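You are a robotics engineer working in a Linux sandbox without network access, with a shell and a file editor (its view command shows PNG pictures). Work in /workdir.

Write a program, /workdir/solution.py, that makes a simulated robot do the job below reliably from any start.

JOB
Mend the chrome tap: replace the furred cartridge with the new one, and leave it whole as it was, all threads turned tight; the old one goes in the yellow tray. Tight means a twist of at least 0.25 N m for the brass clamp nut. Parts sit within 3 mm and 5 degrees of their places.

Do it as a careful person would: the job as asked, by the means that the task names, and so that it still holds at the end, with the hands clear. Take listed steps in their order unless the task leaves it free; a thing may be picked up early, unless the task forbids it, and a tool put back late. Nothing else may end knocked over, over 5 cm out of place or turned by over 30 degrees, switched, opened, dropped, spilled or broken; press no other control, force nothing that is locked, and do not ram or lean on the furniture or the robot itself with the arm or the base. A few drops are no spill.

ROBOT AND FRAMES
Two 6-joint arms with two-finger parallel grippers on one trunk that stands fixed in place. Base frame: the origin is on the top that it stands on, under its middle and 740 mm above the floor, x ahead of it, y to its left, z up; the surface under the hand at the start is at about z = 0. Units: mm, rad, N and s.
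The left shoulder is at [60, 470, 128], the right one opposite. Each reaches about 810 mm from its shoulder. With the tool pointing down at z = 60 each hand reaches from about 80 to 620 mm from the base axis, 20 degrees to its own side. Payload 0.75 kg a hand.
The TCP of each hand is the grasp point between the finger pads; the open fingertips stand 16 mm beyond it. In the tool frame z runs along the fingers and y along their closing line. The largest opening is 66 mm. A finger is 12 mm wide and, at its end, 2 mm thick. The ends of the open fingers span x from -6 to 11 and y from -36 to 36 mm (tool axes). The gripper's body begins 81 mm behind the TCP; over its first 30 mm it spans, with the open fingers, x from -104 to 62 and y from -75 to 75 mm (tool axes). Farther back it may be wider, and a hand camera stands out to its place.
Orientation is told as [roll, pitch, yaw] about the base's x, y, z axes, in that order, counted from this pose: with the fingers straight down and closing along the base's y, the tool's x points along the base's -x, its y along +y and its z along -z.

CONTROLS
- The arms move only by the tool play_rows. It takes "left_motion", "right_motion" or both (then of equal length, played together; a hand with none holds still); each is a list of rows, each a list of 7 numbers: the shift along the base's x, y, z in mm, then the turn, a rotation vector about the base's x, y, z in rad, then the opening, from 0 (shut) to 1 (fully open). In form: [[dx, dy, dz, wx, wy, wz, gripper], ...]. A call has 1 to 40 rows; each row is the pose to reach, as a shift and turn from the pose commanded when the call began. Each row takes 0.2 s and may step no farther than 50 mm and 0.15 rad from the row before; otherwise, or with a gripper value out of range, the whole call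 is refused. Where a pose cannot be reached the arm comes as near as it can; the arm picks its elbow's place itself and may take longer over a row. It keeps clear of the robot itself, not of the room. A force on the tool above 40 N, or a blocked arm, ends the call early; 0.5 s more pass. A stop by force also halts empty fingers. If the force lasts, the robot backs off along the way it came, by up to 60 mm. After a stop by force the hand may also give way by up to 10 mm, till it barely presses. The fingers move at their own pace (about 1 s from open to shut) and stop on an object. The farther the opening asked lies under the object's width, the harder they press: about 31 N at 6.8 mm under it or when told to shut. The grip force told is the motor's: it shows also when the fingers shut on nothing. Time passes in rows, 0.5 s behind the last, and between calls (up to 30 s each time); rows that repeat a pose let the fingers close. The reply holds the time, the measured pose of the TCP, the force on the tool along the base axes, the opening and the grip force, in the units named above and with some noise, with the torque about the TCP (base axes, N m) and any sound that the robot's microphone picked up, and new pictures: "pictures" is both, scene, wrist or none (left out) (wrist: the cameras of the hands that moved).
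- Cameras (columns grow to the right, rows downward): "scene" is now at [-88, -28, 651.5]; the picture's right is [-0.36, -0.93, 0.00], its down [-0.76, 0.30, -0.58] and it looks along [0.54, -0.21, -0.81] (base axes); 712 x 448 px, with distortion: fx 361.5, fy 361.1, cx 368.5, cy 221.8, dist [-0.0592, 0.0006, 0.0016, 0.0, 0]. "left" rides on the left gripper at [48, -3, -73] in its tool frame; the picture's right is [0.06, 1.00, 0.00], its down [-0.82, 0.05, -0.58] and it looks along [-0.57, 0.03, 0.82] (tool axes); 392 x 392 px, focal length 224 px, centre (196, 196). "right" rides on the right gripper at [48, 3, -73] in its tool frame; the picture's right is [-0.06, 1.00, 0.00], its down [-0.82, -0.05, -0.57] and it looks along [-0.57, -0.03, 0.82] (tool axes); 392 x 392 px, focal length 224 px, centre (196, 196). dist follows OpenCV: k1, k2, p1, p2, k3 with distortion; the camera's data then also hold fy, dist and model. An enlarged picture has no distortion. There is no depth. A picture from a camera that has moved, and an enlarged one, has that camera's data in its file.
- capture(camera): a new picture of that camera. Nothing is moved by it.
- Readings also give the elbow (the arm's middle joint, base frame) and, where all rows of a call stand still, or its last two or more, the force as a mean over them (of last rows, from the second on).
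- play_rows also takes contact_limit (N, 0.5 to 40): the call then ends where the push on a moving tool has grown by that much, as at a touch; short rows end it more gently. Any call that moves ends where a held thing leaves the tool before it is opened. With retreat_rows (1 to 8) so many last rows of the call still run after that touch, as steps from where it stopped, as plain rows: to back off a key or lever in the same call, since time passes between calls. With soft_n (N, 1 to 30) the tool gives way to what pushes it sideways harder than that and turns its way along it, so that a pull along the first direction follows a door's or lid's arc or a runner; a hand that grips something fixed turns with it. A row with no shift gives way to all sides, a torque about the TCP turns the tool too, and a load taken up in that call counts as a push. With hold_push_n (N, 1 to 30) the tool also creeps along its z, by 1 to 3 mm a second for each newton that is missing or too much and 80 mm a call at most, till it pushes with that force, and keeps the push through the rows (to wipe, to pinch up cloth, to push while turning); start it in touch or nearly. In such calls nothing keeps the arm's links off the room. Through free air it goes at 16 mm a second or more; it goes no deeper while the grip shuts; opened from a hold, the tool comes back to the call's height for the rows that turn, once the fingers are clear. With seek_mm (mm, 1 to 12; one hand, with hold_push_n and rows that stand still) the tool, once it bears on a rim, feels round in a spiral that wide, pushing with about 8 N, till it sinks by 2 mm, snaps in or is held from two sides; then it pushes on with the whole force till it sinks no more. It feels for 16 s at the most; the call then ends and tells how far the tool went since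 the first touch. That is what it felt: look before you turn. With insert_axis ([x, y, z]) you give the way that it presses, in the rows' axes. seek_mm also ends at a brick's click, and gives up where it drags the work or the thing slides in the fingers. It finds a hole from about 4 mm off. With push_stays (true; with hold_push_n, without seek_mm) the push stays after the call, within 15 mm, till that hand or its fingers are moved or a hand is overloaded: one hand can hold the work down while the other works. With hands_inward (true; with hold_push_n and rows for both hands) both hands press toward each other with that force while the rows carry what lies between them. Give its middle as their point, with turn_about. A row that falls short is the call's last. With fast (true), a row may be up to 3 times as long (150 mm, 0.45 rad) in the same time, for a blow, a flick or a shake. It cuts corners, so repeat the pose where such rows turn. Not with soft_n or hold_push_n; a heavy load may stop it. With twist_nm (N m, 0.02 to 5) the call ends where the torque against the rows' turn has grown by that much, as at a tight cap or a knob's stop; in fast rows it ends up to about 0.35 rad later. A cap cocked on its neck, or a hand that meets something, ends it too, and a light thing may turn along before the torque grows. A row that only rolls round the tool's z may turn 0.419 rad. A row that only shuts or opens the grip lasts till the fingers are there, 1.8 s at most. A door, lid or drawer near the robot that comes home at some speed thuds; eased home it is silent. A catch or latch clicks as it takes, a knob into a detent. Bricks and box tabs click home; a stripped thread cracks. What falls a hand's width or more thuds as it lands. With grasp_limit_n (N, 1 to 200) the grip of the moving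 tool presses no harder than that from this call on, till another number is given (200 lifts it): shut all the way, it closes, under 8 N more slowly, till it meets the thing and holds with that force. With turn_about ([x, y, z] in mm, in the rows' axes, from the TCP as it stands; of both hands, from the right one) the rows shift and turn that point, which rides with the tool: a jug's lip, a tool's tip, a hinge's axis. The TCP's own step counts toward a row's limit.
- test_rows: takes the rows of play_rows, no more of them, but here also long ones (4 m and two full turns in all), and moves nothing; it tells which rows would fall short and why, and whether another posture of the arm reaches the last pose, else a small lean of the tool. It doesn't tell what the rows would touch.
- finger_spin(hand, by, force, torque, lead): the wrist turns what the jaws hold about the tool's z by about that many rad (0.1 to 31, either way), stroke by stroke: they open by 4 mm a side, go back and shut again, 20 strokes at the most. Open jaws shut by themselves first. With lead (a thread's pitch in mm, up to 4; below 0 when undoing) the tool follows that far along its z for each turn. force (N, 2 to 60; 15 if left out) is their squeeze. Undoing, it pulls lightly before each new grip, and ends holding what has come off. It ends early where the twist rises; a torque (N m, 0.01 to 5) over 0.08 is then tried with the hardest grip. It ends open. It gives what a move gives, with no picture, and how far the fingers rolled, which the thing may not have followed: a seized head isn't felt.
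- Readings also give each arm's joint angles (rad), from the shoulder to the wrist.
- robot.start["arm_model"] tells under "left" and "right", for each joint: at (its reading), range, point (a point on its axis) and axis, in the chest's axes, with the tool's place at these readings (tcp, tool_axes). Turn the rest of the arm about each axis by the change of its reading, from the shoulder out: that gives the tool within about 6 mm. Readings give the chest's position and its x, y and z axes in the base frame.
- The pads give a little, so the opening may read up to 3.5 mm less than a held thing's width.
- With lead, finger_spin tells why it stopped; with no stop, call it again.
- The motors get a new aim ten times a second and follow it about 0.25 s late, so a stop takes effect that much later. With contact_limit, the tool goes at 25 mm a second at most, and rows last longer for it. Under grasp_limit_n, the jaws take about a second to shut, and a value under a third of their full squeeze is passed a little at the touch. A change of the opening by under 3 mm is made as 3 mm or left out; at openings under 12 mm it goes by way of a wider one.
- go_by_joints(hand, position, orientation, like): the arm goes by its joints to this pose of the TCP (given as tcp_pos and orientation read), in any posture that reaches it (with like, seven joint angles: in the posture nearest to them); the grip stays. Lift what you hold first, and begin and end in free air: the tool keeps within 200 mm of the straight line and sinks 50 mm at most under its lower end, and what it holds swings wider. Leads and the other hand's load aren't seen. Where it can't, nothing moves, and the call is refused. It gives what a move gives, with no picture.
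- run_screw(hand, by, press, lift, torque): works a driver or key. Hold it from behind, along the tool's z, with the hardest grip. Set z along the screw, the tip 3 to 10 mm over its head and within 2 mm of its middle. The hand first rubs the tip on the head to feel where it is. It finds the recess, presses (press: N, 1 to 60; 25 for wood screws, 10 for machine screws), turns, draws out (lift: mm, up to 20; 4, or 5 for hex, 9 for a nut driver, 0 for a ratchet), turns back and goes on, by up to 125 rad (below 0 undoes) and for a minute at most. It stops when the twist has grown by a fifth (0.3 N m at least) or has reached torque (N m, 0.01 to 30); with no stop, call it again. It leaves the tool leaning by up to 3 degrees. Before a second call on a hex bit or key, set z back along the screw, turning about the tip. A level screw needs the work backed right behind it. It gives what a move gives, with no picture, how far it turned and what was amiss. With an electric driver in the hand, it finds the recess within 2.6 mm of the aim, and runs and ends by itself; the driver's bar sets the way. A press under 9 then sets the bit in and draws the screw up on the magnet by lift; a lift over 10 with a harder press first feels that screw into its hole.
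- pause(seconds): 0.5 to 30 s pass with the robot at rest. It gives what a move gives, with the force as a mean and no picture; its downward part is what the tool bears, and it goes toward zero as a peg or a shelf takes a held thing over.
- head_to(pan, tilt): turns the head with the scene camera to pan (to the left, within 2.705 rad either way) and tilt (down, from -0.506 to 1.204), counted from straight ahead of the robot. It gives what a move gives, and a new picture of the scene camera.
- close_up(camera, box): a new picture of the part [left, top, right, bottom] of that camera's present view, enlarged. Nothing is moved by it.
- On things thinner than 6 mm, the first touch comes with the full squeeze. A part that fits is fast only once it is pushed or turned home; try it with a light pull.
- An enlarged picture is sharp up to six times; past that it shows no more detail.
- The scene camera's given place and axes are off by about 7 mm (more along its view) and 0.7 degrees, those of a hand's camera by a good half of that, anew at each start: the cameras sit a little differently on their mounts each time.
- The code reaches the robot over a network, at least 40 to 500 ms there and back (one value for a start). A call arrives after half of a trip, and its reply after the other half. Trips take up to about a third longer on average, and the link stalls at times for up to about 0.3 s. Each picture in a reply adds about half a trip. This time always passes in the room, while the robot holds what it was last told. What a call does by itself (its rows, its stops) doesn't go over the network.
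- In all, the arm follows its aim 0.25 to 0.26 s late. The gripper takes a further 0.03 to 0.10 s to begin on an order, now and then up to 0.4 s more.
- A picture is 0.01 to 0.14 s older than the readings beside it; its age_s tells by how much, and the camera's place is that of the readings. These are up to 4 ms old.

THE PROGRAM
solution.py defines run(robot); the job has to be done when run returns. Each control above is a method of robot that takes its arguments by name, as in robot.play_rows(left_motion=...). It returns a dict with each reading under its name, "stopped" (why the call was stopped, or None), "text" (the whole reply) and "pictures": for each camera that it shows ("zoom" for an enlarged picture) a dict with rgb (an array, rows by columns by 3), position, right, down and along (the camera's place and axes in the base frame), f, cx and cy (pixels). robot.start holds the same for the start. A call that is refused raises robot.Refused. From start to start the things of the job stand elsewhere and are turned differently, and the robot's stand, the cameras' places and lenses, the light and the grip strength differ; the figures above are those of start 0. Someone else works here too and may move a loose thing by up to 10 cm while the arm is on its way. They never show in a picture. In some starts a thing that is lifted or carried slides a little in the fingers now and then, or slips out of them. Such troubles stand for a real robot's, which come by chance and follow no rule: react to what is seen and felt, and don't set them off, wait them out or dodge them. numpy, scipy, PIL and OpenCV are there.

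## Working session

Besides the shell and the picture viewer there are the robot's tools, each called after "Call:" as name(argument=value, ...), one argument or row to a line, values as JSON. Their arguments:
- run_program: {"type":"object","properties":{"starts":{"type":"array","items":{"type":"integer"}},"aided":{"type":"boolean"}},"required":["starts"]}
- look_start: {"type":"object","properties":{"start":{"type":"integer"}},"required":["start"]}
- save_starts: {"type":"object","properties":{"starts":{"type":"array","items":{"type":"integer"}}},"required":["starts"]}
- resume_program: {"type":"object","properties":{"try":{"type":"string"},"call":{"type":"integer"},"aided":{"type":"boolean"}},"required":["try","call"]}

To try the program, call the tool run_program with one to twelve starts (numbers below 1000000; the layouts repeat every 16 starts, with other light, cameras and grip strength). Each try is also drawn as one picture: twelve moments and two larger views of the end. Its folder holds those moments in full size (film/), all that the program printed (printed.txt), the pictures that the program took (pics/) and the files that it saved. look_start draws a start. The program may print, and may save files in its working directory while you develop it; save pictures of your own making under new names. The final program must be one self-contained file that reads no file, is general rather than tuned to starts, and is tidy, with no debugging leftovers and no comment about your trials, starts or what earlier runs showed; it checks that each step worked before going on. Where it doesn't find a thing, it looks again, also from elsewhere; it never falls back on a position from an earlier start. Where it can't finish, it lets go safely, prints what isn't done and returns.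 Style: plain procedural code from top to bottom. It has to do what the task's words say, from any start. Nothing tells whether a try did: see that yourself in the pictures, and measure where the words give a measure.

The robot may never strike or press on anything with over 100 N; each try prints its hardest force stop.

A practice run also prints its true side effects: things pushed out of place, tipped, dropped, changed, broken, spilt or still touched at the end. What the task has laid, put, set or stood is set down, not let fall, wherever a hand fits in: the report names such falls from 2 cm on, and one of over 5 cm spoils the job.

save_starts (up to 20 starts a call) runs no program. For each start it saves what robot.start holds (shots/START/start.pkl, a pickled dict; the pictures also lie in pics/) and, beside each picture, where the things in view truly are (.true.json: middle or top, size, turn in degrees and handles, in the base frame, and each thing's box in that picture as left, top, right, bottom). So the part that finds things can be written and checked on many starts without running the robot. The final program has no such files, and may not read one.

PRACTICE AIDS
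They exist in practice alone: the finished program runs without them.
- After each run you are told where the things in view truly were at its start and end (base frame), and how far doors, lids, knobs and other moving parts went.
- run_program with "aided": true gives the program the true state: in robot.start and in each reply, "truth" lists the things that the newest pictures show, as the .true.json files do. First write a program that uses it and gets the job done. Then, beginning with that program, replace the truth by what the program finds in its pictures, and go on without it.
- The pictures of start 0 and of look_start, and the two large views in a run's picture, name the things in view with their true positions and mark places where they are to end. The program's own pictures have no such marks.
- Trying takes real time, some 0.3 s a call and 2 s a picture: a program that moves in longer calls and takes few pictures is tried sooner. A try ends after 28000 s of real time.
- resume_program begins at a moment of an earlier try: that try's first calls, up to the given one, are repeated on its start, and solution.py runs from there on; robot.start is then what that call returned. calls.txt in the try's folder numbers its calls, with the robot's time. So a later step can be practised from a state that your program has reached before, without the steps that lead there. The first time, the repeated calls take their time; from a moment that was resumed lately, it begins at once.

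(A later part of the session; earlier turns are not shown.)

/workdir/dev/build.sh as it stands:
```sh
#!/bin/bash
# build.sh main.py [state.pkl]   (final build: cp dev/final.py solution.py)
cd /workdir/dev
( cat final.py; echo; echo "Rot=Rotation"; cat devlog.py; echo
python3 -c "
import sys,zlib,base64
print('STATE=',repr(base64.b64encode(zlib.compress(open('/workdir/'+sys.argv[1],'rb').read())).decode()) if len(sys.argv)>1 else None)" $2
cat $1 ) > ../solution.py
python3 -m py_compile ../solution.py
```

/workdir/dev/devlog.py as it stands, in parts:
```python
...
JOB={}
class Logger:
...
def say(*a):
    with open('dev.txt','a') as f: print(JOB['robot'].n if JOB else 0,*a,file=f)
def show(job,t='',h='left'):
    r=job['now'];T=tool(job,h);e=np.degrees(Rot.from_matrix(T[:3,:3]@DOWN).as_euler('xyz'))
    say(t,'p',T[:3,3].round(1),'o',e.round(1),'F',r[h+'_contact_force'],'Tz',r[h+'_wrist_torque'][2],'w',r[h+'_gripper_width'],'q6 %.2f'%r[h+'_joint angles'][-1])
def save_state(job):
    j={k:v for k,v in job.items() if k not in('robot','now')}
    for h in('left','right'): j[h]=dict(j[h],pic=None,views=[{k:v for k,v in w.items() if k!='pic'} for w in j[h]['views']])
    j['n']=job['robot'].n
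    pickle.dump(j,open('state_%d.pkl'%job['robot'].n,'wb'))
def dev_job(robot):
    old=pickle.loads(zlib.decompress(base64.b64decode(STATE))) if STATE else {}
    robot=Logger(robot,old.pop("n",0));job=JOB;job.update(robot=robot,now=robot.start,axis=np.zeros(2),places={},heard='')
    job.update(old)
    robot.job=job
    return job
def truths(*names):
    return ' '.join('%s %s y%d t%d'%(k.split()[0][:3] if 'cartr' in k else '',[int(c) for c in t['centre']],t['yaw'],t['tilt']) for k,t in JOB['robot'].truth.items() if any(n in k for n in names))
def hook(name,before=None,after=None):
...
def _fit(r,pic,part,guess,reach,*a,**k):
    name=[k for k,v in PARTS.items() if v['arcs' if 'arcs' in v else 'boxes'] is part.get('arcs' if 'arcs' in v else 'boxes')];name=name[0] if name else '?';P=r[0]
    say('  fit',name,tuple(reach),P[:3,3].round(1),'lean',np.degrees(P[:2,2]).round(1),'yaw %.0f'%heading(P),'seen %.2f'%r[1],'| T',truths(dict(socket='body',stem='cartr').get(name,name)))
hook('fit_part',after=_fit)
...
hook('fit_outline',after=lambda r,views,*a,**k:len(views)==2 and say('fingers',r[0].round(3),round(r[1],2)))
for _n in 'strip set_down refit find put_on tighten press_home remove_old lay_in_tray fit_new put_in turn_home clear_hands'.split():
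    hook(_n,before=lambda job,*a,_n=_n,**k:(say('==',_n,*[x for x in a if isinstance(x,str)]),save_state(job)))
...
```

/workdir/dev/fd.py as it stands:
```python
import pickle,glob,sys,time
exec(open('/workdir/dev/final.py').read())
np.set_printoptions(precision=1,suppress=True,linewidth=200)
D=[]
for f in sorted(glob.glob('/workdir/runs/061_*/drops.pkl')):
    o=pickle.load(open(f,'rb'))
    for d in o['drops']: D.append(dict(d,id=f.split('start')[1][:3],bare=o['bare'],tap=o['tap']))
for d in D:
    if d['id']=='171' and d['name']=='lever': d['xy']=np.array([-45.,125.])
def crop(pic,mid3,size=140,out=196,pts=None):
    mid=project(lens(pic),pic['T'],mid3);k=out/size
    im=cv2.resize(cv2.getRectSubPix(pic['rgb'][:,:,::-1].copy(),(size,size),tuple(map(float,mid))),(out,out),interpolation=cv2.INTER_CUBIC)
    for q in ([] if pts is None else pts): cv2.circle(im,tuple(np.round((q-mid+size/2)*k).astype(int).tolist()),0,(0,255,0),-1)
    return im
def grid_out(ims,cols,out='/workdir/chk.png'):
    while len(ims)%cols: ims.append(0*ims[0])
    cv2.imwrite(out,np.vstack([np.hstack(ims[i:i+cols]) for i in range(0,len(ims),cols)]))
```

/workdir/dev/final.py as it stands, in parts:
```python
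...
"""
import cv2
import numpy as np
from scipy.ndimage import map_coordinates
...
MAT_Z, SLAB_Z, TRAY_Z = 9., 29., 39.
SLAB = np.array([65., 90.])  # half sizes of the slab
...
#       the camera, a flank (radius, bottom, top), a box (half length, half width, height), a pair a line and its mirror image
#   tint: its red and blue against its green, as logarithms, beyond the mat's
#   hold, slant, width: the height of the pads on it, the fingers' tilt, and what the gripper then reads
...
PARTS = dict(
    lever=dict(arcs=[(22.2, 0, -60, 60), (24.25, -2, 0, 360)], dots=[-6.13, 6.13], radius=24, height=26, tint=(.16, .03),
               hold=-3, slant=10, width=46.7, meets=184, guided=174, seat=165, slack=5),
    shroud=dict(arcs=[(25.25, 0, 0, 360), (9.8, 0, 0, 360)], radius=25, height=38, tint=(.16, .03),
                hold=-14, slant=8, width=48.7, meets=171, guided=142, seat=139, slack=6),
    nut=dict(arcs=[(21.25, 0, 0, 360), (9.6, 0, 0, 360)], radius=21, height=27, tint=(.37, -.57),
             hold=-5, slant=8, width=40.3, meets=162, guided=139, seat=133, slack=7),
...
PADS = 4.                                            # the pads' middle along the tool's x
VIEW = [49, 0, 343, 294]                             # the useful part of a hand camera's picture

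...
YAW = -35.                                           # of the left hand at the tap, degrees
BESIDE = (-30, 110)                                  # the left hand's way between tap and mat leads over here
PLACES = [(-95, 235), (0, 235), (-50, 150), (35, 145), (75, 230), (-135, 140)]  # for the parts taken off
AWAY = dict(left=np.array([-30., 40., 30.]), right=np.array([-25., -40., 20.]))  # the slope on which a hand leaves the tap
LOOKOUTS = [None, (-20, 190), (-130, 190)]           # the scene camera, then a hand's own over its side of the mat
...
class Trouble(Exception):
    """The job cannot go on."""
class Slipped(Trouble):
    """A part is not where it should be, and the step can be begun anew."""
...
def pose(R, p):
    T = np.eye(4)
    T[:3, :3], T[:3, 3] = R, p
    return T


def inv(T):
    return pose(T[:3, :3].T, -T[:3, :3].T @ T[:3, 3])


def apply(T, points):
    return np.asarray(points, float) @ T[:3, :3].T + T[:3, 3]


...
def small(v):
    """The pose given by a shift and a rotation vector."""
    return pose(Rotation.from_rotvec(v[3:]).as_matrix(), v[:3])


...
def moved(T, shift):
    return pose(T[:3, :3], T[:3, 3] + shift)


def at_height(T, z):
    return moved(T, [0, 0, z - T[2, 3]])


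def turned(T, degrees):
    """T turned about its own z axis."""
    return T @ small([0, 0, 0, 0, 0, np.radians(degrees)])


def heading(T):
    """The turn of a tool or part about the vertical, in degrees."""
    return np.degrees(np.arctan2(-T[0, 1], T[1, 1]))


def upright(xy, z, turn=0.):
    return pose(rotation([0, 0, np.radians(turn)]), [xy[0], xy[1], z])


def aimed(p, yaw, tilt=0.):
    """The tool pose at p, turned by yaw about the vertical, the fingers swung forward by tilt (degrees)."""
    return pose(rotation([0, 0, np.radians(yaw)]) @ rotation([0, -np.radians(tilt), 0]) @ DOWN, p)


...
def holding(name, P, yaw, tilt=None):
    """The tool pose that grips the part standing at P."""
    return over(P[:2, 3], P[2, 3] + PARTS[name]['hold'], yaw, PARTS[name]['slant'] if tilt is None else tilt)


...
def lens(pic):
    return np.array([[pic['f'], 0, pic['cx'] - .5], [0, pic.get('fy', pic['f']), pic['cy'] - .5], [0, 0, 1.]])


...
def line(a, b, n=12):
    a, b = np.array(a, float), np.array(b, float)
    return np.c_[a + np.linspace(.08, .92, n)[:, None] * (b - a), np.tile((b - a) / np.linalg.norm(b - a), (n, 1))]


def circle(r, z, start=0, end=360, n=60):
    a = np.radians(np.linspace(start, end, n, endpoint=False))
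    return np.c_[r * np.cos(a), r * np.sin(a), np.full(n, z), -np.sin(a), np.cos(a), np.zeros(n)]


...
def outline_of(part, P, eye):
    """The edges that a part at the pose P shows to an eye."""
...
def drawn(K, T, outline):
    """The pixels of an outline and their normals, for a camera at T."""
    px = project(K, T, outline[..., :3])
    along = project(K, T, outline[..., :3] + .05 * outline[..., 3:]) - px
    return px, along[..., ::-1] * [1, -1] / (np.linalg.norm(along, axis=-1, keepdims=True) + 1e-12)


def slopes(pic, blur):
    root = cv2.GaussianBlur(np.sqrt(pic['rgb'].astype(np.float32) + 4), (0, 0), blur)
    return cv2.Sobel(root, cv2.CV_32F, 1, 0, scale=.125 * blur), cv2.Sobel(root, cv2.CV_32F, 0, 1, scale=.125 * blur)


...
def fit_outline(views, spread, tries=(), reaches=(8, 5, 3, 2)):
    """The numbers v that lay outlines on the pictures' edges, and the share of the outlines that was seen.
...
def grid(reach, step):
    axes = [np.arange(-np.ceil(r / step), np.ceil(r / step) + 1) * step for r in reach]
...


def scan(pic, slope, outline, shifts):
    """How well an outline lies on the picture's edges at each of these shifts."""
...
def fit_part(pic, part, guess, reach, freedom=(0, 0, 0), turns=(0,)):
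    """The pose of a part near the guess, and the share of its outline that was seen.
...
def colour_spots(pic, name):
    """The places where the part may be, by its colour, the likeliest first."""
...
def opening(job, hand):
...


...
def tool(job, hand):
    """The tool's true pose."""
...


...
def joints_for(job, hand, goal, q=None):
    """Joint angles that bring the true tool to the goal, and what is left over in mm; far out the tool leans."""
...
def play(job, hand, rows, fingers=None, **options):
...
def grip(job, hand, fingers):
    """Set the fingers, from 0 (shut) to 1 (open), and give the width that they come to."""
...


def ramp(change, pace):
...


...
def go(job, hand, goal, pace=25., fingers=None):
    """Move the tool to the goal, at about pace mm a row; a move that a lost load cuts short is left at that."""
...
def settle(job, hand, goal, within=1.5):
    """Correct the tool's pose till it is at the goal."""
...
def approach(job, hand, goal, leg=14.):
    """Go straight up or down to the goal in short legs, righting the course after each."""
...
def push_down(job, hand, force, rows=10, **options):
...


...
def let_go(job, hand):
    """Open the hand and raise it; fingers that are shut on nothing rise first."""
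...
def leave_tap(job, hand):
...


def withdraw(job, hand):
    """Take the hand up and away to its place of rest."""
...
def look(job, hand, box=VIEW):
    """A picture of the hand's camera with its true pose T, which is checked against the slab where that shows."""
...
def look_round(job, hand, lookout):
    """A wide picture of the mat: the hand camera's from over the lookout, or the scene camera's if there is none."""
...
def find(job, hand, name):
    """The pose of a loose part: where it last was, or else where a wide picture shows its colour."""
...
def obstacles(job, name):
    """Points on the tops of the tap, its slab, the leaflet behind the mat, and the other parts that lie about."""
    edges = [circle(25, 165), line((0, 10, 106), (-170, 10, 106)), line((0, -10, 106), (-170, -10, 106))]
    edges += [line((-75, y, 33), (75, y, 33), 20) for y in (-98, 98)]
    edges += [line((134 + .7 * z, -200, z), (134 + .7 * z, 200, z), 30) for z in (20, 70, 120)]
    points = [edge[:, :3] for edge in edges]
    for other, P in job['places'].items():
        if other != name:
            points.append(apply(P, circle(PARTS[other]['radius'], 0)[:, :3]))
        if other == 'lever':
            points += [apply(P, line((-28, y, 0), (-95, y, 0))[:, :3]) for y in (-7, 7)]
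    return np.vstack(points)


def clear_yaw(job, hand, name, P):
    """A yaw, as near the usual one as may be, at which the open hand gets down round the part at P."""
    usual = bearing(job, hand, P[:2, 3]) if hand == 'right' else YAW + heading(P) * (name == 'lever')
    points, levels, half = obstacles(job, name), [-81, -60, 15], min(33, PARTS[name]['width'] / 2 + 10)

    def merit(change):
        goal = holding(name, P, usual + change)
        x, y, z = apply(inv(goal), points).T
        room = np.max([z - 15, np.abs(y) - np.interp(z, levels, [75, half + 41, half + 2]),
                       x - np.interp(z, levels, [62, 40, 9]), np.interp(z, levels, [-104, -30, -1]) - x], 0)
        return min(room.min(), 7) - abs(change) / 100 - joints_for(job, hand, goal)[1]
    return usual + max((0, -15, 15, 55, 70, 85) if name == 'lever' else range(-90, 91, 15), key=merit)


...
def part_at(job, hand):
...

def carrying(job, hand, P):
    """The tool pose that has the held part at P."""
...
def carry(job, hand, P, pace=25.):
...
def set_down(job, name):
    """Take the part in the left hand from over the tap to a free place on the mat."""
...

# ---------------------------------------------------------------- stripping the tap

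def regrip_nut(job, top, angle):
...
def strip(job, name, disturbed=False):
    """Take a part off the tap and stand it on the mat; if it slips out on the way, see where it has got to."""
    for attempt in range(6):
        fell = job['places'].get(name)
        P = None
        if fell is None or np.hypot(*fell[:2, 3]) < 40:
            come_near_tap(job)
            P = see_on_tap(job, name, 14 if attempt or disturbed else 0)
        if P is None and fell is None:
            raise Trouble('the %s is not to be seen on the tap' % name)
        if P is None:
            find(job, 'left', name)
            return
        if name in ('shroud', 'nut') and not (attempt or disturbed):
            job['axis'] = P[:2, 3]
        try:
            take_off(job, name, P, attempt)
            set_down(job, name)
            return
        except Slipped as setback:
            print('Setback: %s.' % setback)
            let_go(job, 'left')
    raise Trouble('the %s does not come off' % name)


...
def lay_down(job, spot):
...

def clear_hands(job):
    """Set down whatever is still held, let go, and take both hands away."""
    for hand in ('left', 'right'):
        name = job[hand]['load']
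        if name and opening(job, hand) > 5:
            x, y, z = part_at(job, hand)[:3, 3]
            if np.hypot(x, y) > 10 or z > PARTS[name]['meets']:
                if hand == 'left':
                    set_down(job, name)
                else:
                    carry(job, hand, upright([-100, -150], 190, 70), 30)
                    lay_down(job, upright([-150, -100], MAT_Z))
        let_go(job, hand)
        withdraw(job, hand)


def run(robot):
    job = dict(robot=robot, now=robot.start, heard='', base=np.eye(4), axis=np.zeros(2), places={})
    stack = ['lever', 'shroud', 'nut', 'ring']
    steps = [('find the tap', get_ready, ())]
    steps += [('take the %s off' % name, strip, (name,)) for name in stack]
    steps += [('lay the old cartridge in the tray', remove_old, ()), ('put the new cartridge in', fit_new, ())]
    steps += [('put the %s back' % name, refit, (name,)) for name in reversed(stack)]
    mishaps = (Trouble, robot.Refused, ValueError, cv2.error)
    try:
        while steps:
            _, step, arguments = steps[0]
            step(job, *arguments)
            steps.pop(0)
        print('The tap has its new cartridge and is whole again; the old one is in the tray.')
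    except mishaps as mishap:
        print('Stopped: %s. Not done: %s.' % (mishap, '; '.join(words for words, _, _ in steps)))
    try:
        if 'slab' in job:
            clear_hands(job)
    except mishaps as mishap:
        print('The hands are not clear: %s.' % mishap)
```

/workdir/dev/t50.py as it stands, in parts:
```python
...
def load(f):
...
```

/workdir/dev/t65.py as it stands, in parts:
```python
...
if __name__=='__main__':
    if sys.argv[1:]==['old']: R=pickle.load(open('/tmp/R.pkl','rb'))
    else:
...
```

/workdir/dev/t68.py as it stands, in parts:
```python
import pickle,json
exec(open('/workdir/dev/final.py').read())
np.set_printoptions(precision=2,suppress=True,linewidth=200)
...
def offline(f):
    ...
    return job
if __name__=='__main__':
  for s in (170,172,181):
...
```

```bash
cd /workdir/dev; cp final.py old/final_v58pre.py; python3 - <<'E'
s=open('final.py').read()
def rep(a,b,n=1):
    global s
    assert s.count(a)==n,(a,s.count(a));s=s.replace(a,b)
rep("""#   tint: its red""","""#   bore, handle: the radius of its open end and the edges of its handle, which tell how it lies after a fall
#   tint: its red""")
rep("""               hold=-3, slant=10, width=46.7, meets=184, guided=174, seat=165, slack=5),""",
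"""               bore=14.5, handle=[((-27, 8.5, -4), (-88, 8.5, -4))],
               hold=-3, slant=10, width=46.7, meets=184, guided=174, seat=165, slack=5),""")
rep("radius=25, height=38, tint=(.16, .03),","radius=25, height=38, tint=(.16, .03), bore=23.5,")
rep("radius=21, height=27, tint=(.37, -.57),","radius=21, height=27, tint=(.37, -.57), bore=17.5,")
rep("""AWAY = dict(left""","""CLEARINGS = [(-140, 170), (-140, 140), (-100, 150), (-30, 190)]                 # for standing a fallen part up
AWAY = dict(left""")
rep("""            points += [apply(P, line((-28, y, 0), (-95, y, 0))[:, :3]) for y in (-7, 7)]
    return np.vstack(points)
""","""            points += [apply(P, line((-26, y, z), (-95, y, z), 16)[:, :3]) for y in (-7, 7) for z in (0, -8)]
    return np.vstack(points)


def room(goal, name, points):
    \"\"\"How far the hand at the goal, open round the part, stays clear of these points.\"\"\"
    x, y, z = apply(inv(goal), points).T
    levels, half = [-81, -60, 15], min(33, PARTS[name]['width'] / 2 + 10)
    return np.max([z - 15, np.abs(y) - np.interp(z, levels, [75, half + 41, half + 2]),
                   x - np.interp(z, levels, [62, 40, 9]), np.interp(z, levels, [-104, -30, -1]) - x], 0).min()
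""")
rep("""    points, levels, half = obstacles(job, name), [-81, -60, 15], min(33, PARTS[name]['width'] / 2 + 10)

    def merit(change):
        goal = holding(name, P, usual + change)
        x, y, z = apply(inv(goal), points).T
        room = np.max([z - 15, np.abs(y) - np.interp(z, levels, [75, half + 41, half + 2]),
                       x - np.interp(z, levels, [62, 40, 9]), np.interp(z, levels, [-104, -30, -1]) - x], 0)
        return min(room.min(), 7) - abs(change) / 100 - joints_for(job, hand, goal)[1]
""","""    points = obstacles(job, name)

    def merit(change):
        goal = holding(name, P, usual + change)
        return min(room(goal, name, points), 7) - abs(change) / 100 - joints_for(job, hand, goal)[1]
""")
rep("""    edges = [circle(25, 165), line((0, 10, 106), (-170, 10, 106)), line((0, -10, 106), (-170, -10, 106))]
""","""    edges = [circle(25, z) for z in range(45, 166, 15)] + [line((0, y, 106), (-180, y, 106), 20) for y in (-10, 10)]
""")
rep('"""Points on the tops of the tap, its slab,','"""Points on the tap, the rim of its slab,')
rep("""# ---------------------------------------------------------------- stripping the tap
""",'''# ---------------------------------------------------------------- parts that have fallen

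def floor_at(xy):
    """The height of the slab, the mat or the table at these places."""
    on_slab, on_mat = (np.abs(xy) < SLAB).all(-1), (np.abs(np.add(xy, [40, 0])) < [165, 300]).all(-1)
    return np.where(on_slab, SLAB_Z, MAT_Z * on_mat)


def resting(part, xy, floor, lean, turn=0.):
    """The pose of a part whose middle is over xy and which touches the floor, leaning by so many degrees."""
    a, half = np.radians(lean), part['height'] / 2
    middle = upright(xy, floor + part['radius'] * abs(np.sin(a)) + half * abs(np.cos(a)), turn)
    return middle @ small([0, 0, 0, 0, a, 0]) @ upright((0, 0), half)


def aspect(part, P, pic, whole):
    """Those edges of a part, lying anyhow, that a picture can show; dots and handle only if the whole part is asked for."""
    x, y, z = apply(inv(P), pic['T'][:3, 3])
    r, h, aside = part['radius'], part['height'], np.hypot(x, y)
    top, under, flank = int(z > .2 * aside), int(z < -h - .2 * aside), int(aside > 2 * r)
    arcs = part['arcs'] * top + [(r, -h, 0, 360), (part['bore'], -h, 0, 360)] * under
    arcs += [(9.6, -2, 50, 310)] * int(z < -h - 1.4 * aside and 'dots' not in part)
    arcs += [(r, level, -70, 70) for level, shown in ((0, top), (-h, under)) if flank and not shown]
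    return dict(arcs=arcs, flanks=[(r, -h, 0)] * flank, dots=part.get('dots', []) * (whole * top),
                pairs=part.get('handle', []) * whole)


def refine_fallen(pics, part, P, whole):
    """The pose near P that suits all pictures best, and the share of the part's outline that they show."""
    def view(pic):
        shape = aspect(part, P, pic, whole)
        return pic, lambda v: drawn(lens(pic), pic['T'], outline_of(shape, P @ small(v), pic['T'][:3, 3]))
    tries = [(0, 0, 0, 0, 0, a) for a in np.arange(-3.14, 3.14, .04)] * whole
    v, seen = fit_outline([view(pic) for pic in pics], [5, 5, 5, .2, .2, 3 if whole else 1e-5], tries, (6, 4, 3, 2))
    return P @ small(v), seen


def fit_fallen(pics, part, xy):
    """Try all the ways in which a part can rest near xy; it leans only where the slab may prop it."""
    coarse, found = [slopes(pic, 2.5) for pic in pics], []
    shifts = np.vstack([grid((36, 36, 0), 3.5) + [0, 0, floor] for floor in np.unique(floor_at(xy + grid((50, 50), 50)))])
    for lean in range(0, 181, 15 if (np.abs(xy) < SLAB + 65).all() else 90):
        for turn in np.linspace(0, 360, 1 + int(23.5 * np.sin(np.radians(lean))), endpoint=False):
            P = resting(part, xy, 0, lean, turn)
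            outlines = [outline_of(aspect(part, P, pic, False), P, pic['T'][:3, 3])[::3] for pic in pics]
            scores = sum(scan(*view, shifts) for view in zip(pics, coarse, outlines))
            found.append((scores.max() + .15 * (lean % 90 == 0), moved(P, shifts[np.argmax(scores)])))
    likeliest = sorted(found, key=lambda pair: -pair[0])[:6]
    P = max((refine_fallen(pics, part, P, False) for _, P in likeliest), key=lambda fit: fit[1])[0]
    return refine_fallen(pics, part, P, 'handle' in part)


def examine(job, name, xy):
    """Look at a place from three sides; the pose of the part, however it lies, if it is there."""
    others = np.array([job['axis']] + [Q[:2, 3] for other, Q in job['places'].items() if other != name])
    views = [aimed([*xy, 195], YAW + side) @ pose(np.eye(3), [60, 0, 0]) for side in (-60, 0, 60)]
    views = [view for view in views if joints_for(job, 'left', view)[1] < 10]
    if len(views) < 2 or np.linalg.norm(others - xy, axis=1).min() < 25:
        return None
    pics = []
    for view in views:
        go(job, 'left', view, 30, 1.)
        pics.append(look(job, 'left'))
    P, seen = fit_fallen(pics, PARTS[name], xy)
    return P if seen > .72 and np.linalg.norm(others - P[:2, 3], axis=1).min() > 30 else None


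def find_fallen(job, name):
    """The pose of a part that has fallen: sought by its colour, and on the slab, where chrome does not stand out."""
    on_slab = [np.array(xy) for xy in ((-35., 58), (35., 58), (-35., -58))]
    for lookout in LOOKOUTS:
        spots = colour_spots(look_round(job, 'left', lookout), name)
        for xy in spots[:2] + on_slab * (lookout is None) + spots[2:]:
            P = examine(job, name, xy)
            if P is not None:
                return P
    raise Trouble('the %s was not found after its fall' % name)


def righting_grip(job, name, P):
    """The tool's pose on a fallen part, and the pose, nearest to upright, in which that grip can set it down."""
    part, things = PARTS[name], obstacles(dict(places={k: Q for k, Q in job['places'].items() if k != name}), name)
    spot = max(CLEARINGS, key=lambda xy: np.linalg.norm(things[:, :2] - xy, axis=1).min())
    here, there = (np.c_[xy, floor_at(xy)] for xy in (grid((152, 152), 8) + middle for middle in (P[:2, 3], spot)))
    here, there, ways = np.vstack([here, obstacles(job, name)]), np.vstack([there, things]), []
    for spin, angle, depth in product(range(0, 360, 15), range(-178, 180, 4), (7, part['height'] / 2, part['height'] - 6)):
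        G = aimed([0, 0, -depth], spin, angle) @ pose(np.eye(3), [-PADS, 0, -7])
        take = P @ G
        if take[2, 2] > -.68 or abs(take[2, 1]) > .4 or abs(heading(take) - YAW) > 110:
            continue
        clear = min(room(moved(take @ BACK, [0, 0, z]) if z else take, name, here) for z in (0, 1, 40, 80))
        for lean, leeway in ((0, 34), (90, 10), (180, 20)):
            tilt = np.clip(angle - np.sign(angle) * lean, -38, 50)
            Q, rest = turned(resting(part, spot, MAT_Z, angle - tilt), -spin), abs(abs(angle - tilt) - lean)
            if clear > 1.5 and rest <= leeway and (name != 'lever' or abs(Q[2, 0]) < .15):
                least = min(clear, room(Q @ G, name, there), 6)
                merit = least - lean / 9 - rest / 12 - abs(tilt) / 50 - 3 * take[2, 2] - abs(depth - part['height'] / 2) / 20
                ways += [(merit, G, Q)] * int(least > 1.5)
    for _, G, Q in sorted(ways, key=lambda way: -way[0]):
        if max(joints_for(job, 'left', goal)[1] for goal in (P @ G, at_height(P @ G @ BACK, 160), Q @ G)) < 2:
            return G, Q
    raise Trouble('the hand does not get at the fallen ' + name)


def move_fallen(job, name, P):
    """Take the part at P and set it down on a free spot of the mat, as near upright as one grip allows; gives its new place."""
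    part, (G, Q) = PARTS[name], righting_grip(job, name, P)
    high, wide = 195 if np.hypot(*P[:2, 3]) < 160 else 150, min(1, (part['width'] + 20) / 66)
    go(job, 'left', at_height(P @ G @ BACK, high), 25, wide)
    approach(job, 'left', P @ G @ BACK, 45)
    pic = look(job, 'left')
    P, seen = fit_part(pic, aspect(part, P, pic, True), P, (8, 8, 8), (.03, .03, .03))
    if seen > .6:
        go(job, 'left', P @ G @ pose(np.eye(3), BACK[:3, 3] / 2), 7)
        go(job, 'left', P @ G, 7)
        settle(job, 'left', P @ G, 1.3)
        if abs(grip(job, 'left', 0) - part['width']) < 4:
            job['left'].update(load=name, held=inv(G))
            drawn_back = P @ G @ BACK @ inv(G)
            carry(job, 'left', drawn_back, 12)
            for goal in (at_height(drawn_back, high - 10), at_height(Q, 130), moved(Q, [0, 0, 40])):
                carry(job, 'left', goal)
            carry(job, 'left', moved(Q, [0, 0, 14]), 8)
            push_down(job, 'left', 4, 8)
            P = Q
        grip(job, 'left', wide)
        go(job, 'left', tool(job, 'left') @ BACK, 8)
    approach(job, 'left', at_height(tool(job, 'left'), high), 80)
    return P[:2, 3]


def recover(job, name):
    """Find a part that has fallen, and turn it, a quarter at a time, till it stands upright on the mat."""
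    P, level = None, MAT_Z + PARTS[name]['height']
    for _ in range(7):
        P = job['places'][name] = find_fallen(job, name) if P is None else P
        if P[2, 2] > .994 and abs(P[2, 3] - level) < 5:
            job['places'][name] = upright(P[:2, 3], level, heading(P))
            return
        try:
            P = examine(job, name, move_fallen(job, name, P))
        except Slipped as setback:
            print('Setback: %s.' % setback)
            let_go(job, 'left')
            P = None
    raise Trouble('the %s does not come to stand upright' % name)


# ---------------------------------------------------------------- stripping the tap
''')
rep("""VIEW = [49""","""BACK = np.eye(4) - 36 * np.eye(4)[:, 2:3] * np.eye(4)[3]  # a step back along the tool's z
VIEW = [49""")
rep('''"""
import cv2''','''"""
from itertools import product

import cv2''')
rep("""            find(job, 'left', name)
            return
        if name in""","""            if name == 'ring':
                find(job, 'left', name)
            else:
                recover(job, name)
            return
        if name in""")
open('final.py','w').write(s)
E
cat > t69.py <<'E'
exec(open('fd.py').read());exec(open('t68.py').read().split("if __name__")[0])
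R=pickle.load(open('/tmp/R.pkl','rb'))
for d,r in zip(D,R):
    P=r[0];job=offline(sorted(glob.glob('/workdir/runs/061_start%s/state*'%d['id']))[-1])
    job['places']={k:v for k,v in dict(lever=upright((-95,235),35),shroud=upright((0,235),47)).items() if list(PARTS).index(k)<list(PARTS).index(d['name'])}
    out=[];t0=time.time()
    for i in range(4):
        job['places'][d['name']]=P
        if P[2,2]>.994 and abs(P[2,3]-9-PARTS[d['name']]['height'])<5: break
        try: G,Q=righting_grip(job,d['name'],P)
        except Trouble as e: out.append(str(e));break
        T=P@G;lean=np.degrees(np.arccos(Q[2,2]));c=G@[PADS,0,7,1]
        out.append('[pick yaw %.0f tilt %.0f d %.0f -> %s tilt %.0f lean %.0f]'%(heading(T),np.degrees(np.arccos(-T[2,2]))*-np.sign(T[2,0]),-c[2],Q[:2,3].round(),np.degrees(np.arcsin((Q@G)[0,2])),lean))
        a=np.degrees(np.arctan2(Q[0,2],Q[2,2]));l2=round(a/90)*90
        S=resting(PARTS[d['name']],Q[:2,3],9,l2);P=pose((small([0,0,0,0,np.radians(l2-a),0])@Q)[:3,:3],S[:3,3])
    print(d['id'],d['name'],d['truth']['tilt'],*out,'%.0fs'%(time.time()-t0))
E
python3 t69.py
```

```text
170 lever 180 [pick yaw 48 tilt -38 d 20 -> [-127.  170.] tilt 50 lean 92] [pick yaw 0 tilt -17 d 20 -> [-133.  170.] tilt 50 lean 32] 1s
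170 shroud 90 [pick yaw -79 tilt -36 d 19 -> [-140.  140.] tilt 50 lean 0] 0s
171 lever 90 [pick yaw -52 tilt 47 d 20 -> [-127.  170.] tilt 48 lean 90] [pick yaw 0 tilt -17 d 20 -> [-133.  170.] tilt 50 lean 32] 1s
171 shroud 180 [pick yaw 30 tilt -42 d 19 -> [-121.  140.] tilt 48 lean 90] [pick yaw 0 tilt -42 d 19 -> [-140.  140.] tilt 50 lean 0] 1s
171 nut 32 [pick yaw -85 tilt 30 d 7 -> [-140.  140.] tilt -2 lean 0] 0s
172 lever 10 [pick yaw -56 tilt 8 d 7 -> [-140.  170.] tilt -2 lean 0] 1s
172 shroud 180 [pick yaw 60 tilt -42 d 19 -> [-121.  140.] tilt 48 lean 90] [pick yaw 0 tilt -42 d 19 -> [-140.  140.] tilt 50 lean nan] 1s
172 nut 180 [pick yaw -135 tilt -30 d 21 -> [-127.  140.] tilt 50 lean 100] [pick yaw -0 tilt -28 d 14 -> [-137.  140.] tilt 50 lean 12] 1s
173 lever 0 0s
173 shroud 0 [pick yaw 75 tilt -14 d 19 -> [-140.  140.] tilt -14 lean 0] 1s
174 lever 25 [pick yaw -72 tilt 13 d 7 -> [-140.  170.] tilt -14 lean 0] 1s
174 shroud 0 [pick yaw -75 tilt 39 d 19 -> [-140.  140.] tilt 38 lean nan] 1s
174 nut 0 0s
175 lever 13 [pick yaw -119 tilt 33 d 13 -> [-140.  170.] tilt 26 lean 0] 1s
175 shroud 0 [pick yaw -60 tilt 35 d 19 -> [-140.  140.] tilt 34 lean 0] 1s
175 nut 90 [pick yaw 68 tilt 35 d 21 -> [-126.  140.] tilt 32 lean 90] [pick yaw -0 tilt -28 d 14 -> [-137.  140.] tilt 50 lean 12] 1s
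176 lever 0 0s
176 shroud 142 [pick yaw -66 tilt -24 d 32 -> [-121.  140.] tilt 40 lean 90] [pick yaw 0 tilt -42 d 19 -> [-140.  140.] tilt 50 lean 0] 1s
176 nut 180 [pick yaw 75 tilt -34 d 21 -> [-127.  140.] tilt 50 lean 96] [pick yaw 0 tilt -28 d 14 -> [-137.  140.] tilt 50 lean 12] 1s
177 lever 180 [pick yaw 6 tilt -0 d 20 -> [-140.  170.] tilt -2 lean nan] [pick yaw -60 tilt 42 d 20 -> [-153.  170.] tilt -38 lean 100] [pick yaw 0 tilt -36 d 20 -> [-153.  170.] tilt -36 lean 90] [pick yaw -0 tilt -36 d 20 -> [-153.  170.] tilt -36 lean 90] 2s
177 shroud 0 [pick yaw -60 tilt 34 d 19 -> [-140.  140.] tilt 34 lean 0] 1s
178 lever 0 [pick yaw 46 tilt -31 d 7 -> [-140.  170.] tilt -30 lean 0] 1s
178 shroud 90 [pick yaw -136 tilt -25 d 19 -> [-135.  140.] tilt 50 lean 16] 0s
178 nut 90 [pick yaw -130 tilt -8 d 21 -> [-133.  140.] tilt 50 lean 32] 0s
179 lever 14 the hand does not get at the fallen lever 1s
179 shroud 180 [pick yaw 15 tilt -42 d 19 -> [-121.  140.] tilt 48 lean 90] [pick yaw 0 tilt -42 d 19 -> [-140.  140.] tilt 50 lean 0] 1s
179 nut 90 [pick yaw -8 tilt -20 d 14 -> [-135.  140.] tilt 50 lean 24] 0s
180 lever 180 [pick yaw 4 tilt 42 d 20 -> [-153.  170.] tilt -38 lean 100] [pick yaw 0 tilt -36 d 20 -> [-153.  170.] tilt -36 lean 90] [pick yaw -0 tilt -36 d 20 -> [-153.  170.] tilt -36 lean 90] [pick yaw -0 tilt -36 d 20 -> [-153.  170.] tilt -36 lean 90] 2s
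180 shroud 0 [pick yaw -45 tilt 31 d 19 -> [-140.  140.] tilt 34 lean 0] 1s
181 lever 180 [pick yaw -81 tilt 43 d 20 -> [-153.  170.] tilt -38 lean 100] [pick yaw 0 tilt -36 d 20 -> [-153.  170.] tilt -36 lean 90] [pick yaw -0 tilt -36 d 20 -> [-153.  170.] tilt -36 lean 90] [pick yaw -0 tilt -36 d 20 -> [-153.  170.] tilt -36 lean 90] 2s
181 shroud 180 [pick yaw 30 tilt -42 d 19 -> [-121.  140.] tilt 48 lean 90] [pick yaw 0 tilt -42 d 19 -> [-140.  140.] tilt 50 lean 0] 1s
181 nut 180 [pick yaw 71 tilt -30 d 21 -> [-127.  140.] tilt 50 lean 100] [pick yaw -0 tilt -28 d 14 -> [-137.  140.] tilt 50 lean 12] 1s/workdir/dev/t69.py:12: RuntimeWarning: invalid value encountered in arccos
  T=P@G;lean=np.degrees(np.arccos(Q[2,2]));c=G@[PADS,0,7,1]
```

```bash
cd /workdir/dev; python3 - <<'E'
s=open('final.py').read()
def rep(a,b,n=1):
    global s
    assert s.count(a)==n,(a,s.count(a));s=s.replace(a,b)
rep("""    edges += [line((-75, y, 33), (75, y, 33), 20) for y in (-98, 98)]
""","""    edges += [line((-75, y, SLAB_Z), (75, y, SLAB_Z), 20) for y in (-90, 90)]
    edges += [line((42 * x, y, 33), (77 * x, y, 33), 6) for x in (-1, 1) for y in (-98, 98)]
""")
rep('"""Points on the tap, the rim of its slab,','"""Points on the tap, its slab and the stops at its corners,')
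rep("CLEARINGS = [(-140, 170),","CLEARINGS = [(-135, 185),")
rep("-38, 50)","-43, 50)")
rep("""            if clear > 1.5 and rest <= leeway and (name != 'lever' or abs(Q[2, 0]) < .15):
                least = min(clear, room(Q @ G, name, there), 6)
                merit = least - lean / 9 - rest / 12 - abs(tilt) / 50 - 3 * take[2, 2] - abs(depth - part['height'] / 2) / 20
                ways += [(merit, G, Q)] * int(least > 1.5)
""","""            if clear > -3 and rest <= leeway and (name != 'lever' or abs(Q[2, 0]) < .15):
                least = min(clear, room(Q @ G, name, there), 6)
                awkward = rest / 12 + abs(tilt) / 50 + 3 * take[2, 2] + abs(depth - part['height'] / 2) / 20
                ways += [(least - 20 * (least < 1.2) - lean / 9 - awkward, G, Q)] * int(least > -3)
""")
open('final.py','w').write(s)
E
python3 t69.py 2>/dev/null | grep -v "^... [a-z]* 0 0s" | cut -c1-250
```

```text
170 lever 180 [pick yaw 48 tilt -38 d 20 -> [-122.  185.] tilt 50 lean 92] [pick yaw 0 tilt -17 d 20 -> [-128.  185.] tilt 50 lean 32] 1s
170 shroud 90 [pick yaw -79 tilt -36 d 19 -> [-140.  140.] tilt 50 lean 0] 0s
171 lever 90 [pick yaw -52 tilt 47 d 20 -> [-122.  185.] tilt 48 lean 90] [pick yaw 0 tilt -17 d 20 -> [-128.  185.] tilt 50 lean 32] 1s
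171 shroud 180 [pick yaw 30 tilt -42 d 19 -> [-121.  140.] tilt 48 lean 90] [pick yaw 0 tilt -42 d 19 -> [-140.  140.] tilt 50 lean 0] 1s
171 nut 32 [pick yaw -71 tilt 41 d 7 -> [-140.  140.] tilt 10 lean 0] 0s
172 lever 10 [pick yaw -56 tilt 12 d 7 -> [-135.  185.] tilt 2 lean 0] 1s
172 shroud 180 [pick yaw 60 tilt -42 d 19 -> [-121.  140.] tilt 48 lean 90] [pick yaw 0 tilt -42 d 19 -> [-140.  140.] tilt 50 lean nan] 1s
172 nut 180 [pick yaw -135 tilt -30 d 21 -> [-127.  140.] tilt 50 lean 100] [pick yaw -0 tilt -28 d 14 -> [-137.  140.] tilt 50 lean 12] 1s
173 shroud 0 [pick yaw 75 tilt -14 d 19 -> [-140.  140.] tilt -14 lean 0] 1s
174 lever 25 [pick yaw -29 tilt 23 d 7 -> [-135.  185.] tilt -6 lean 0] 1s
174 shroud 0 [pick yaw -75 tilt 39 d 19 -> [-140.  140.] tilt 38 lean nan] 1s
175 lever 13 [pick yaw -135 tilt -13 d 7 -> [-135.  185.] tilt -2 lean 0] 1s
175 shroud 0 [pick yaw -60 tilt 35 d 19 -> [-140.  140.] tilt 34 lean 0] 1s
175 nut 90 [pick yaw 68 tilt -19 d 21 -> [-134.  140.] tilt 50 lean 28] 0s
176 shroud 142 [pick yaw -66 tilt -22 d 19 -> [-121.  140.] tilt 44 lean 90] [pick yaw 0 tilt -42 d 19 -> [-140.  140.] tilt 50 lean 0] 1s
176 nut 180 [pick yaw 75 tilt -34 d 21 -> [-127.  140.] tilt 50 lean 96] [pick yaw 0 tilt -28 d 14 -> [-137.  140.] tilt 50 lean 12] 1s
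177 lever 180 [pick yaw -54 tilt 47 d 20 -> [-148.  185.] tilt -43 lean 91] [pick yaw 0 tilt 22 d 20 -> [-142.  185.] tilt -43 lean 31] 1s
177 shroud 0 [pick yaw -60 tilt 34 d 19 -> [-140.  140.] tilt 34 lean 0] 1s
178 lever 0 [pick yaw 46 tilt -35 d 7 -> [-135.  185.] tilt -34 lean 0] 1s
178 shroud 90 [pick yaw -136 tilt -25 d 19 -> [-135.  140.] tilt 50 lean 16] 1s
178 nut 90 [pick yaw -130 tilt -8 d 21 -> [-133.  140.] tilt 50 lean 32] 1s
179 lever 14 [pick yaw -140 tilt 19 d 7 -> [-135.  185.] tilt 10 lean 0] 1s
179 shroud 180 [pick yaw 15 tilt -42 d 19 -> [-121.  140.] tilt 48 lean 90] [pick yaw 0 tilt -42 d 19 -> [-140.  140.] tilt 50 lean 0] 1s
179 nut 90 [pick yaw -8 tilt -20 d 14 -> [-135.  140.] tilt 50 lean 24] 0s
180 lever 180 [pick yaw 4 tilt 42 d 20 -> [-148.  185.] tilt -43 lean 95] [pick yaw 0 tilt 22 d 20 -> [-142.  185.] tilt -43 lean 31] 1s
180 shroud 0 [pick yaw -45 tilt 31 d 19 -> [-140.  140.] tilt 34 lean 0] 1s
181 lever 180 [pick yaw -81 tilt 43 d 20 -> [-148.  185.] tilt -43 lean 95] [pick yaw -0 tilt 22 d 20 -> [-142.  185.] tilt -43 lean 31] 1s
181 shroud 180 [pick yaw 30 tilt -42 d 19 -> [-121.  140.] tilt 48 lean 90] [pick yaw 0 tilt -42 d 19 -> [-140.  140.] tilt 50 lean 0] 1s
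181 nut 180 [pick yaw 11 tilt -35 d 21 -> [-127.  140.] tilt 50 lean 96] [pick yaw 0 tilt -28 d 14 -> [-137.  140.] tilt 50 lean 12] 1s
```

```bash
cd /workdir/dev; cat >> devlog.py <<'E'
def _lean(P): return np.degrees(np.arccos(np.clip(P[2,2],-1,1)))
hook('fit_fallen',after=lambda r,pics,part,xy:say('  fallen',np.round(xy),'->',r[0][:3,3].round(1),'lean %.0f'%_lean(r[0]),'x',r[0][:3,0].round(1),'z',r[0][:3,2].round(1),'seen %.2f'%r[1],'| T',truths([k for k,v in PARTS.items() if v is part][0])))
def _rg(r,job,name,P):
    G,Q=r;T=P@G;c=G@[PADS,0,7,1]
    say('  plan pick yaw %.0f tilt %.0f d %.0f -> %s tilt %.0f lean %.0f'%(heading(T),np.degrees(np.arccos(-T[2,2]))*-np.sign(T[2,0]),-c[2],Q[:2,3].round(),np.degrees(np.arcsin((Q@G)[0,2])),_lean(Q)))
hook('righting_grip',after=_rg)
for _n in 'recover move_fallen'.split():
    hook(_n,before=lambda job,*a,_n=_n,**k:(say('==',_n,*[x for x in a if isinstance(x,str)]),save_state(job)))
E
python3 - <<'E'
s=open('devlog.py').read()
s=s.replace("name=name[0] if name else '?'","name=name[0] if name else ''")
open('devlog.py','w').write(s)
E
cat > e31.py <<'E'
def run(robot):
    job=dev_job(robot);name=list(job['places'])[-1]
    try: recover(job,name);say('DONE',job['places'][name][:3,3])
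    except Trouble as e: print(e)
    except Exception: say(traceback.format_exc()[-800:])
    withdraw(job,'left')
E
./build.sh e31.py runs/061_start170/state_89.pkl
```

```text
(no output)
```

Call:
resume_program(
  try="061_start170",
  call=89,
  aided=true,
)

```text
start 170: the program ran to its end; ended at 296 s after 90 calls; force stops 0; side effects: none; picture: runs/062_start170/film.png
truly, at the start (base frame, mm): new cartridge middle [364.0, -102.0, 49.0], turned 15.0 degrees; chrome shroud middle [390.0, 40.0, 120.0], turned -90.0 degrees; chrome tap lever middle [357.0, 40.0, 152.0], turned -90.0 degrees; yellow tray top [250.0, -175.0, 13.0], turned -90.0 degrees; yellow tray middle [250.0, -175.0, 24.0], turned -90.0 degrees; mixer tap body middle [344.0, 40.0, 62.0], turned -90.0 degrees; plumbing job board middle [350.0, 40.0, 14.0], turned -90.0 degrees; tap leaflet middle [620.0, 40.0, 133.0], turned -90.0 degrees
truly, at the end (base frame, mm): new cartridge middle [364.0, -102.0, 49.0], turned 15.0 degrees; chrome shroud middle [390.0, 41.0, 120.0], turned -90.0 degrees; chrome tap lever middle [240.0, 207.0, 22.0], turned 135.0 degrees; furred cartridge middle [390.0, 41.0, 118.0], turned -90.0 degrees; yellow tray top [250.0, -175.0, 13.0], turned -90.0 degrees; yellow tray middle [250.0, -175.0, 24.0], turned -90.0 degrees; mixer tap body middle [344.0, 41.0, 62.0], turned -90.0 degrees; plumbing job board middle [350.0, 40.0, 14.0], turned -90.0 degrees; tap leaflet middle [620.0, 40.0, 133.0], turned -90.0 degrees
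```

```bash
cd /workdir; cat runs/062_start170/dev.txt | cut -c1-220; cat runs/062_start170/printed.txt
```

```text
89 == recover lever
91   spots lever [[56.0, 200.0], [-60.0, -64.0], [-58.0, 70.0], [36.0, -64.0]]
100   fallen [ 56. 200.] -> [ 62.4 199.2  10. ] lean 178 x [ 0.7 -0.7 -0. ] z [-0.  0. -1.] seen 0.92 | T  [426, 260, 22] y49 t180
100 == move_fallen lever
100   plan pick yaw 48 tilt -39 d 20 -> [-122.  185.] tilt 50 lean 92
105   fit  (8, 8, 8) [ 62.6 199.5  11.9] lean [ 0.1 -0.4] yaw 139 seen 0.91 | T new [364, -102, 49] y15 t0  [390, 41, 120] y-90 t0  [426, 260, 22] y49 t180  [344, 41, 62] y-90 t0  [250, -175, 24] y-90 t0  [350, 40, 14] y
118 push 4  p [-144.9  185.9   42.6] o [  0.9 -50.5  -0.7] F [-4.3, 3.6, 11.0] Tz 0.06 w 47.2 q6 2.37
131   fallen [-122.  185.] -> [-121.  188.   32.] lean 88 x [ 0.1 -1.  -0.1] z [1.  0.1 0. ] seen 0.77 | T  [255, 258, 27] y91 t90
131 == move_fallen lever
131   plan pick yaw 4 tilt -23 d 20 -> [-130.  185.] tilt 50 lean 24
136   fit  (8, 8, 8) [-123.   187.8   31.4] lean [57.3  0.2] yaw 177 seen 0.78 | T new [364, -102, 49] y15 t0  [390, 41, 120] y-90 t0  [255, 258, 27] y91 t90  [350, 40, 14] y-90 t0  [344, 41, 62] y-90 t0  [250, -175, 24]
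149 push 4  p [-141.5  186.    29.8] o [  0.2 -49.9  -0.6] F [-1.2, 0.8, 5.4] Tz 0.16 w 45.9 q6 2.43
162   fallen [-130.  185.] -> [-142.3  190.1   35.1] lean 6 x [-0.7 -0.7 -0. ] z [ 0.1 -0.1  1. ] seen 0.86 | T  [270, 253, 22] y138 t0
162 == move_fallen lever
162   plan pick yaw 1 tilt -5 d 7 -> [-135.  185.] tilt 2 lean 0
167   fit  (8, 8, 8) [-152.3  186.1   34.3] lean [ 10.5 -11. ] yaw -132 seen 0.38 | T new [364, -102, 49] y15 t0  [390, 41, 120] y-90 t0  [240, 207, 22] y135 t0  [350, 40, 14] y-90 t0  [344, 41, 62] y-90 t0  [250, -175, 
178   fallen [-152.  186.] -> [-174.2  145.4   34.7] lean 4 x [-0.7 -0.7  0. ] z [ 0.1 -0.   1. ] seen 0.84 | T  [240, 207, 22] y135 t0
178 DONE [-174.215  145.435   35.   ]
```

```bash
cd /workdir/dev; python3 - <<'E'
s=open('final.py').read()
def rep(a,b,n=1):
    global s
    assert s.count(a)==n,(a,s.count(a));s=s.replace(a,b)
rep("if P[2, 2] > .994 and abs(P[2, 3] - level) < 5:","if P[2, 2] > (.993 if by_slab(P[:2, 3]) else .96) and abs(P[2, 3] - level) < 6:")
rep("15 if (np.abs(xy) < SLAB + 65).all() else 90","15 if by_slab(xy) else 90")
rep('''def resting(part''','''def by_slab(xy):
    return (np.abs(xy) < SLAB + 65).all()


def resting(part''')
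a=s.index("def clear_hands(job):");b=s.index("def run(robot):")
s=s[:a]+'''def put_away(job, hand):
    """Set down what the hand holds: on a free place if it gets there, or else gently on what is under it."""
    name = job[hand]['load']
    x, y, z = part_at(job, hand)[:3, 3]
    if np.hypot(x, y) < 10 and z < PARTS[name]['meets']:
        return
    try:
        if hand == 'left':
            set_down(job, name)
        else:
            carry(job, hand, upright([-100, -150], 190, 70), 30)
            lay_down(job, upright([-150, -100], MAT_Z))
    except Trouble:
        for _ in range(4 if opening(job, hand) > 5 else 0):
            push_down(job, hand, 4, 25)


def clear_hand(job, hand):
    """Set down whatever the hand still holds, let go, and take it away."""
    if job[hand]['load'] and opening(job, hand) > 5:
        put_away(job, hand)
    try:
        let_go(job, hand)
        withdraw(job, hand)
    except Trouble:
        play(job, hand, ramp(np.array([0, 0, 100., 0, 0, 0]), 15), 1.)


'''+s[b:]
rep("""    try:
        if 'slab' in job:
            clear_hands(job)
    except mishaps as mishap:
        print('The hands are not clear: %s.' % mishap)
""","""    for hand in ('left', 'right') if 'slab' in job else ():
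        try:
            clear_hand(job, hand)
        except mishaps as mishap:
            print('The %s hand is not clear: %s.' % (hand, mishap))
""")
open('final.py','w').write(s)
s=open('devlog.py').read()
s=s.replace("turn_home clear_hands","turn_home clear_hand").replace("truths(dict(socket='body',stem='cartr').get(name,name))","truths(*([dict(socket='body',stem='cartr').get(name,name)] if name else ['lever','shroud','nut']))")
open('devlog.py','w').write(s)
E
cat > m2.py <<'E'
_run=run
def drop(job,name,back):
    h=PARTS[name]['height'];turn=0 if name=='lever' else YAW
    a=np.array([*job['axis'],171+h]);way=np.array([a,a+AWAY['left'],[*BESIDE,165+h],[-60,170,70+h]])
    s=np.random.uniform(.5,2.3);f=lambda s:np.array([np.interp(s,range(4),way[:,k]) for k in range(3)])
    p,q=f(s),f(s+.6)
    if back: p,q=q,p;carry(job,'left',upright(BESIDE,165+h,turn),30)
    elif s>1: leave_tap(job,'left')
    carry(job,'left',upright(p,p[2],turn),20)
    go(job,'left',carrying(job,'left',upright(q,max(q[2],150),turn)),10,1.)
    job['left']['load']=None;job['places'][name]=upright(q,q[2])
    say('DROP',name,round(s,2));raise Slipped('deliberate drop of the '+name)
def run(robot):
    L=Logger(robot);JOB['robot']=L;np.random.seed(None)
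    todo={('lever',0),('lever',1),('nut',np.random.randint(2))}|({('shroud',np.random.randint(2))} if np.random.rand()<.5 else set())
    def maybe(back):
        def f(job,name):
            if (name,back) in todo: todo.remove((name,back));drop(job,name,back)
        return f
    hook('set_down',before=maybe(0));hook('put_on',before=maybe(1))
    hook('get_ready',before=lambda job:setattr(L,'job',job))
    try: _run(L)
    except Exception as e:
        say(traceback.format_exc()[-600:]);print('CRASHED',L.n,repr(e))
E
python3 lint.py; ./build.sh m2.py
```

```text
unused []
1668 lines, longest [(126, 28), (127, 576), (128, 1235), (129, 634), (129, 788), (131, 955)]
```

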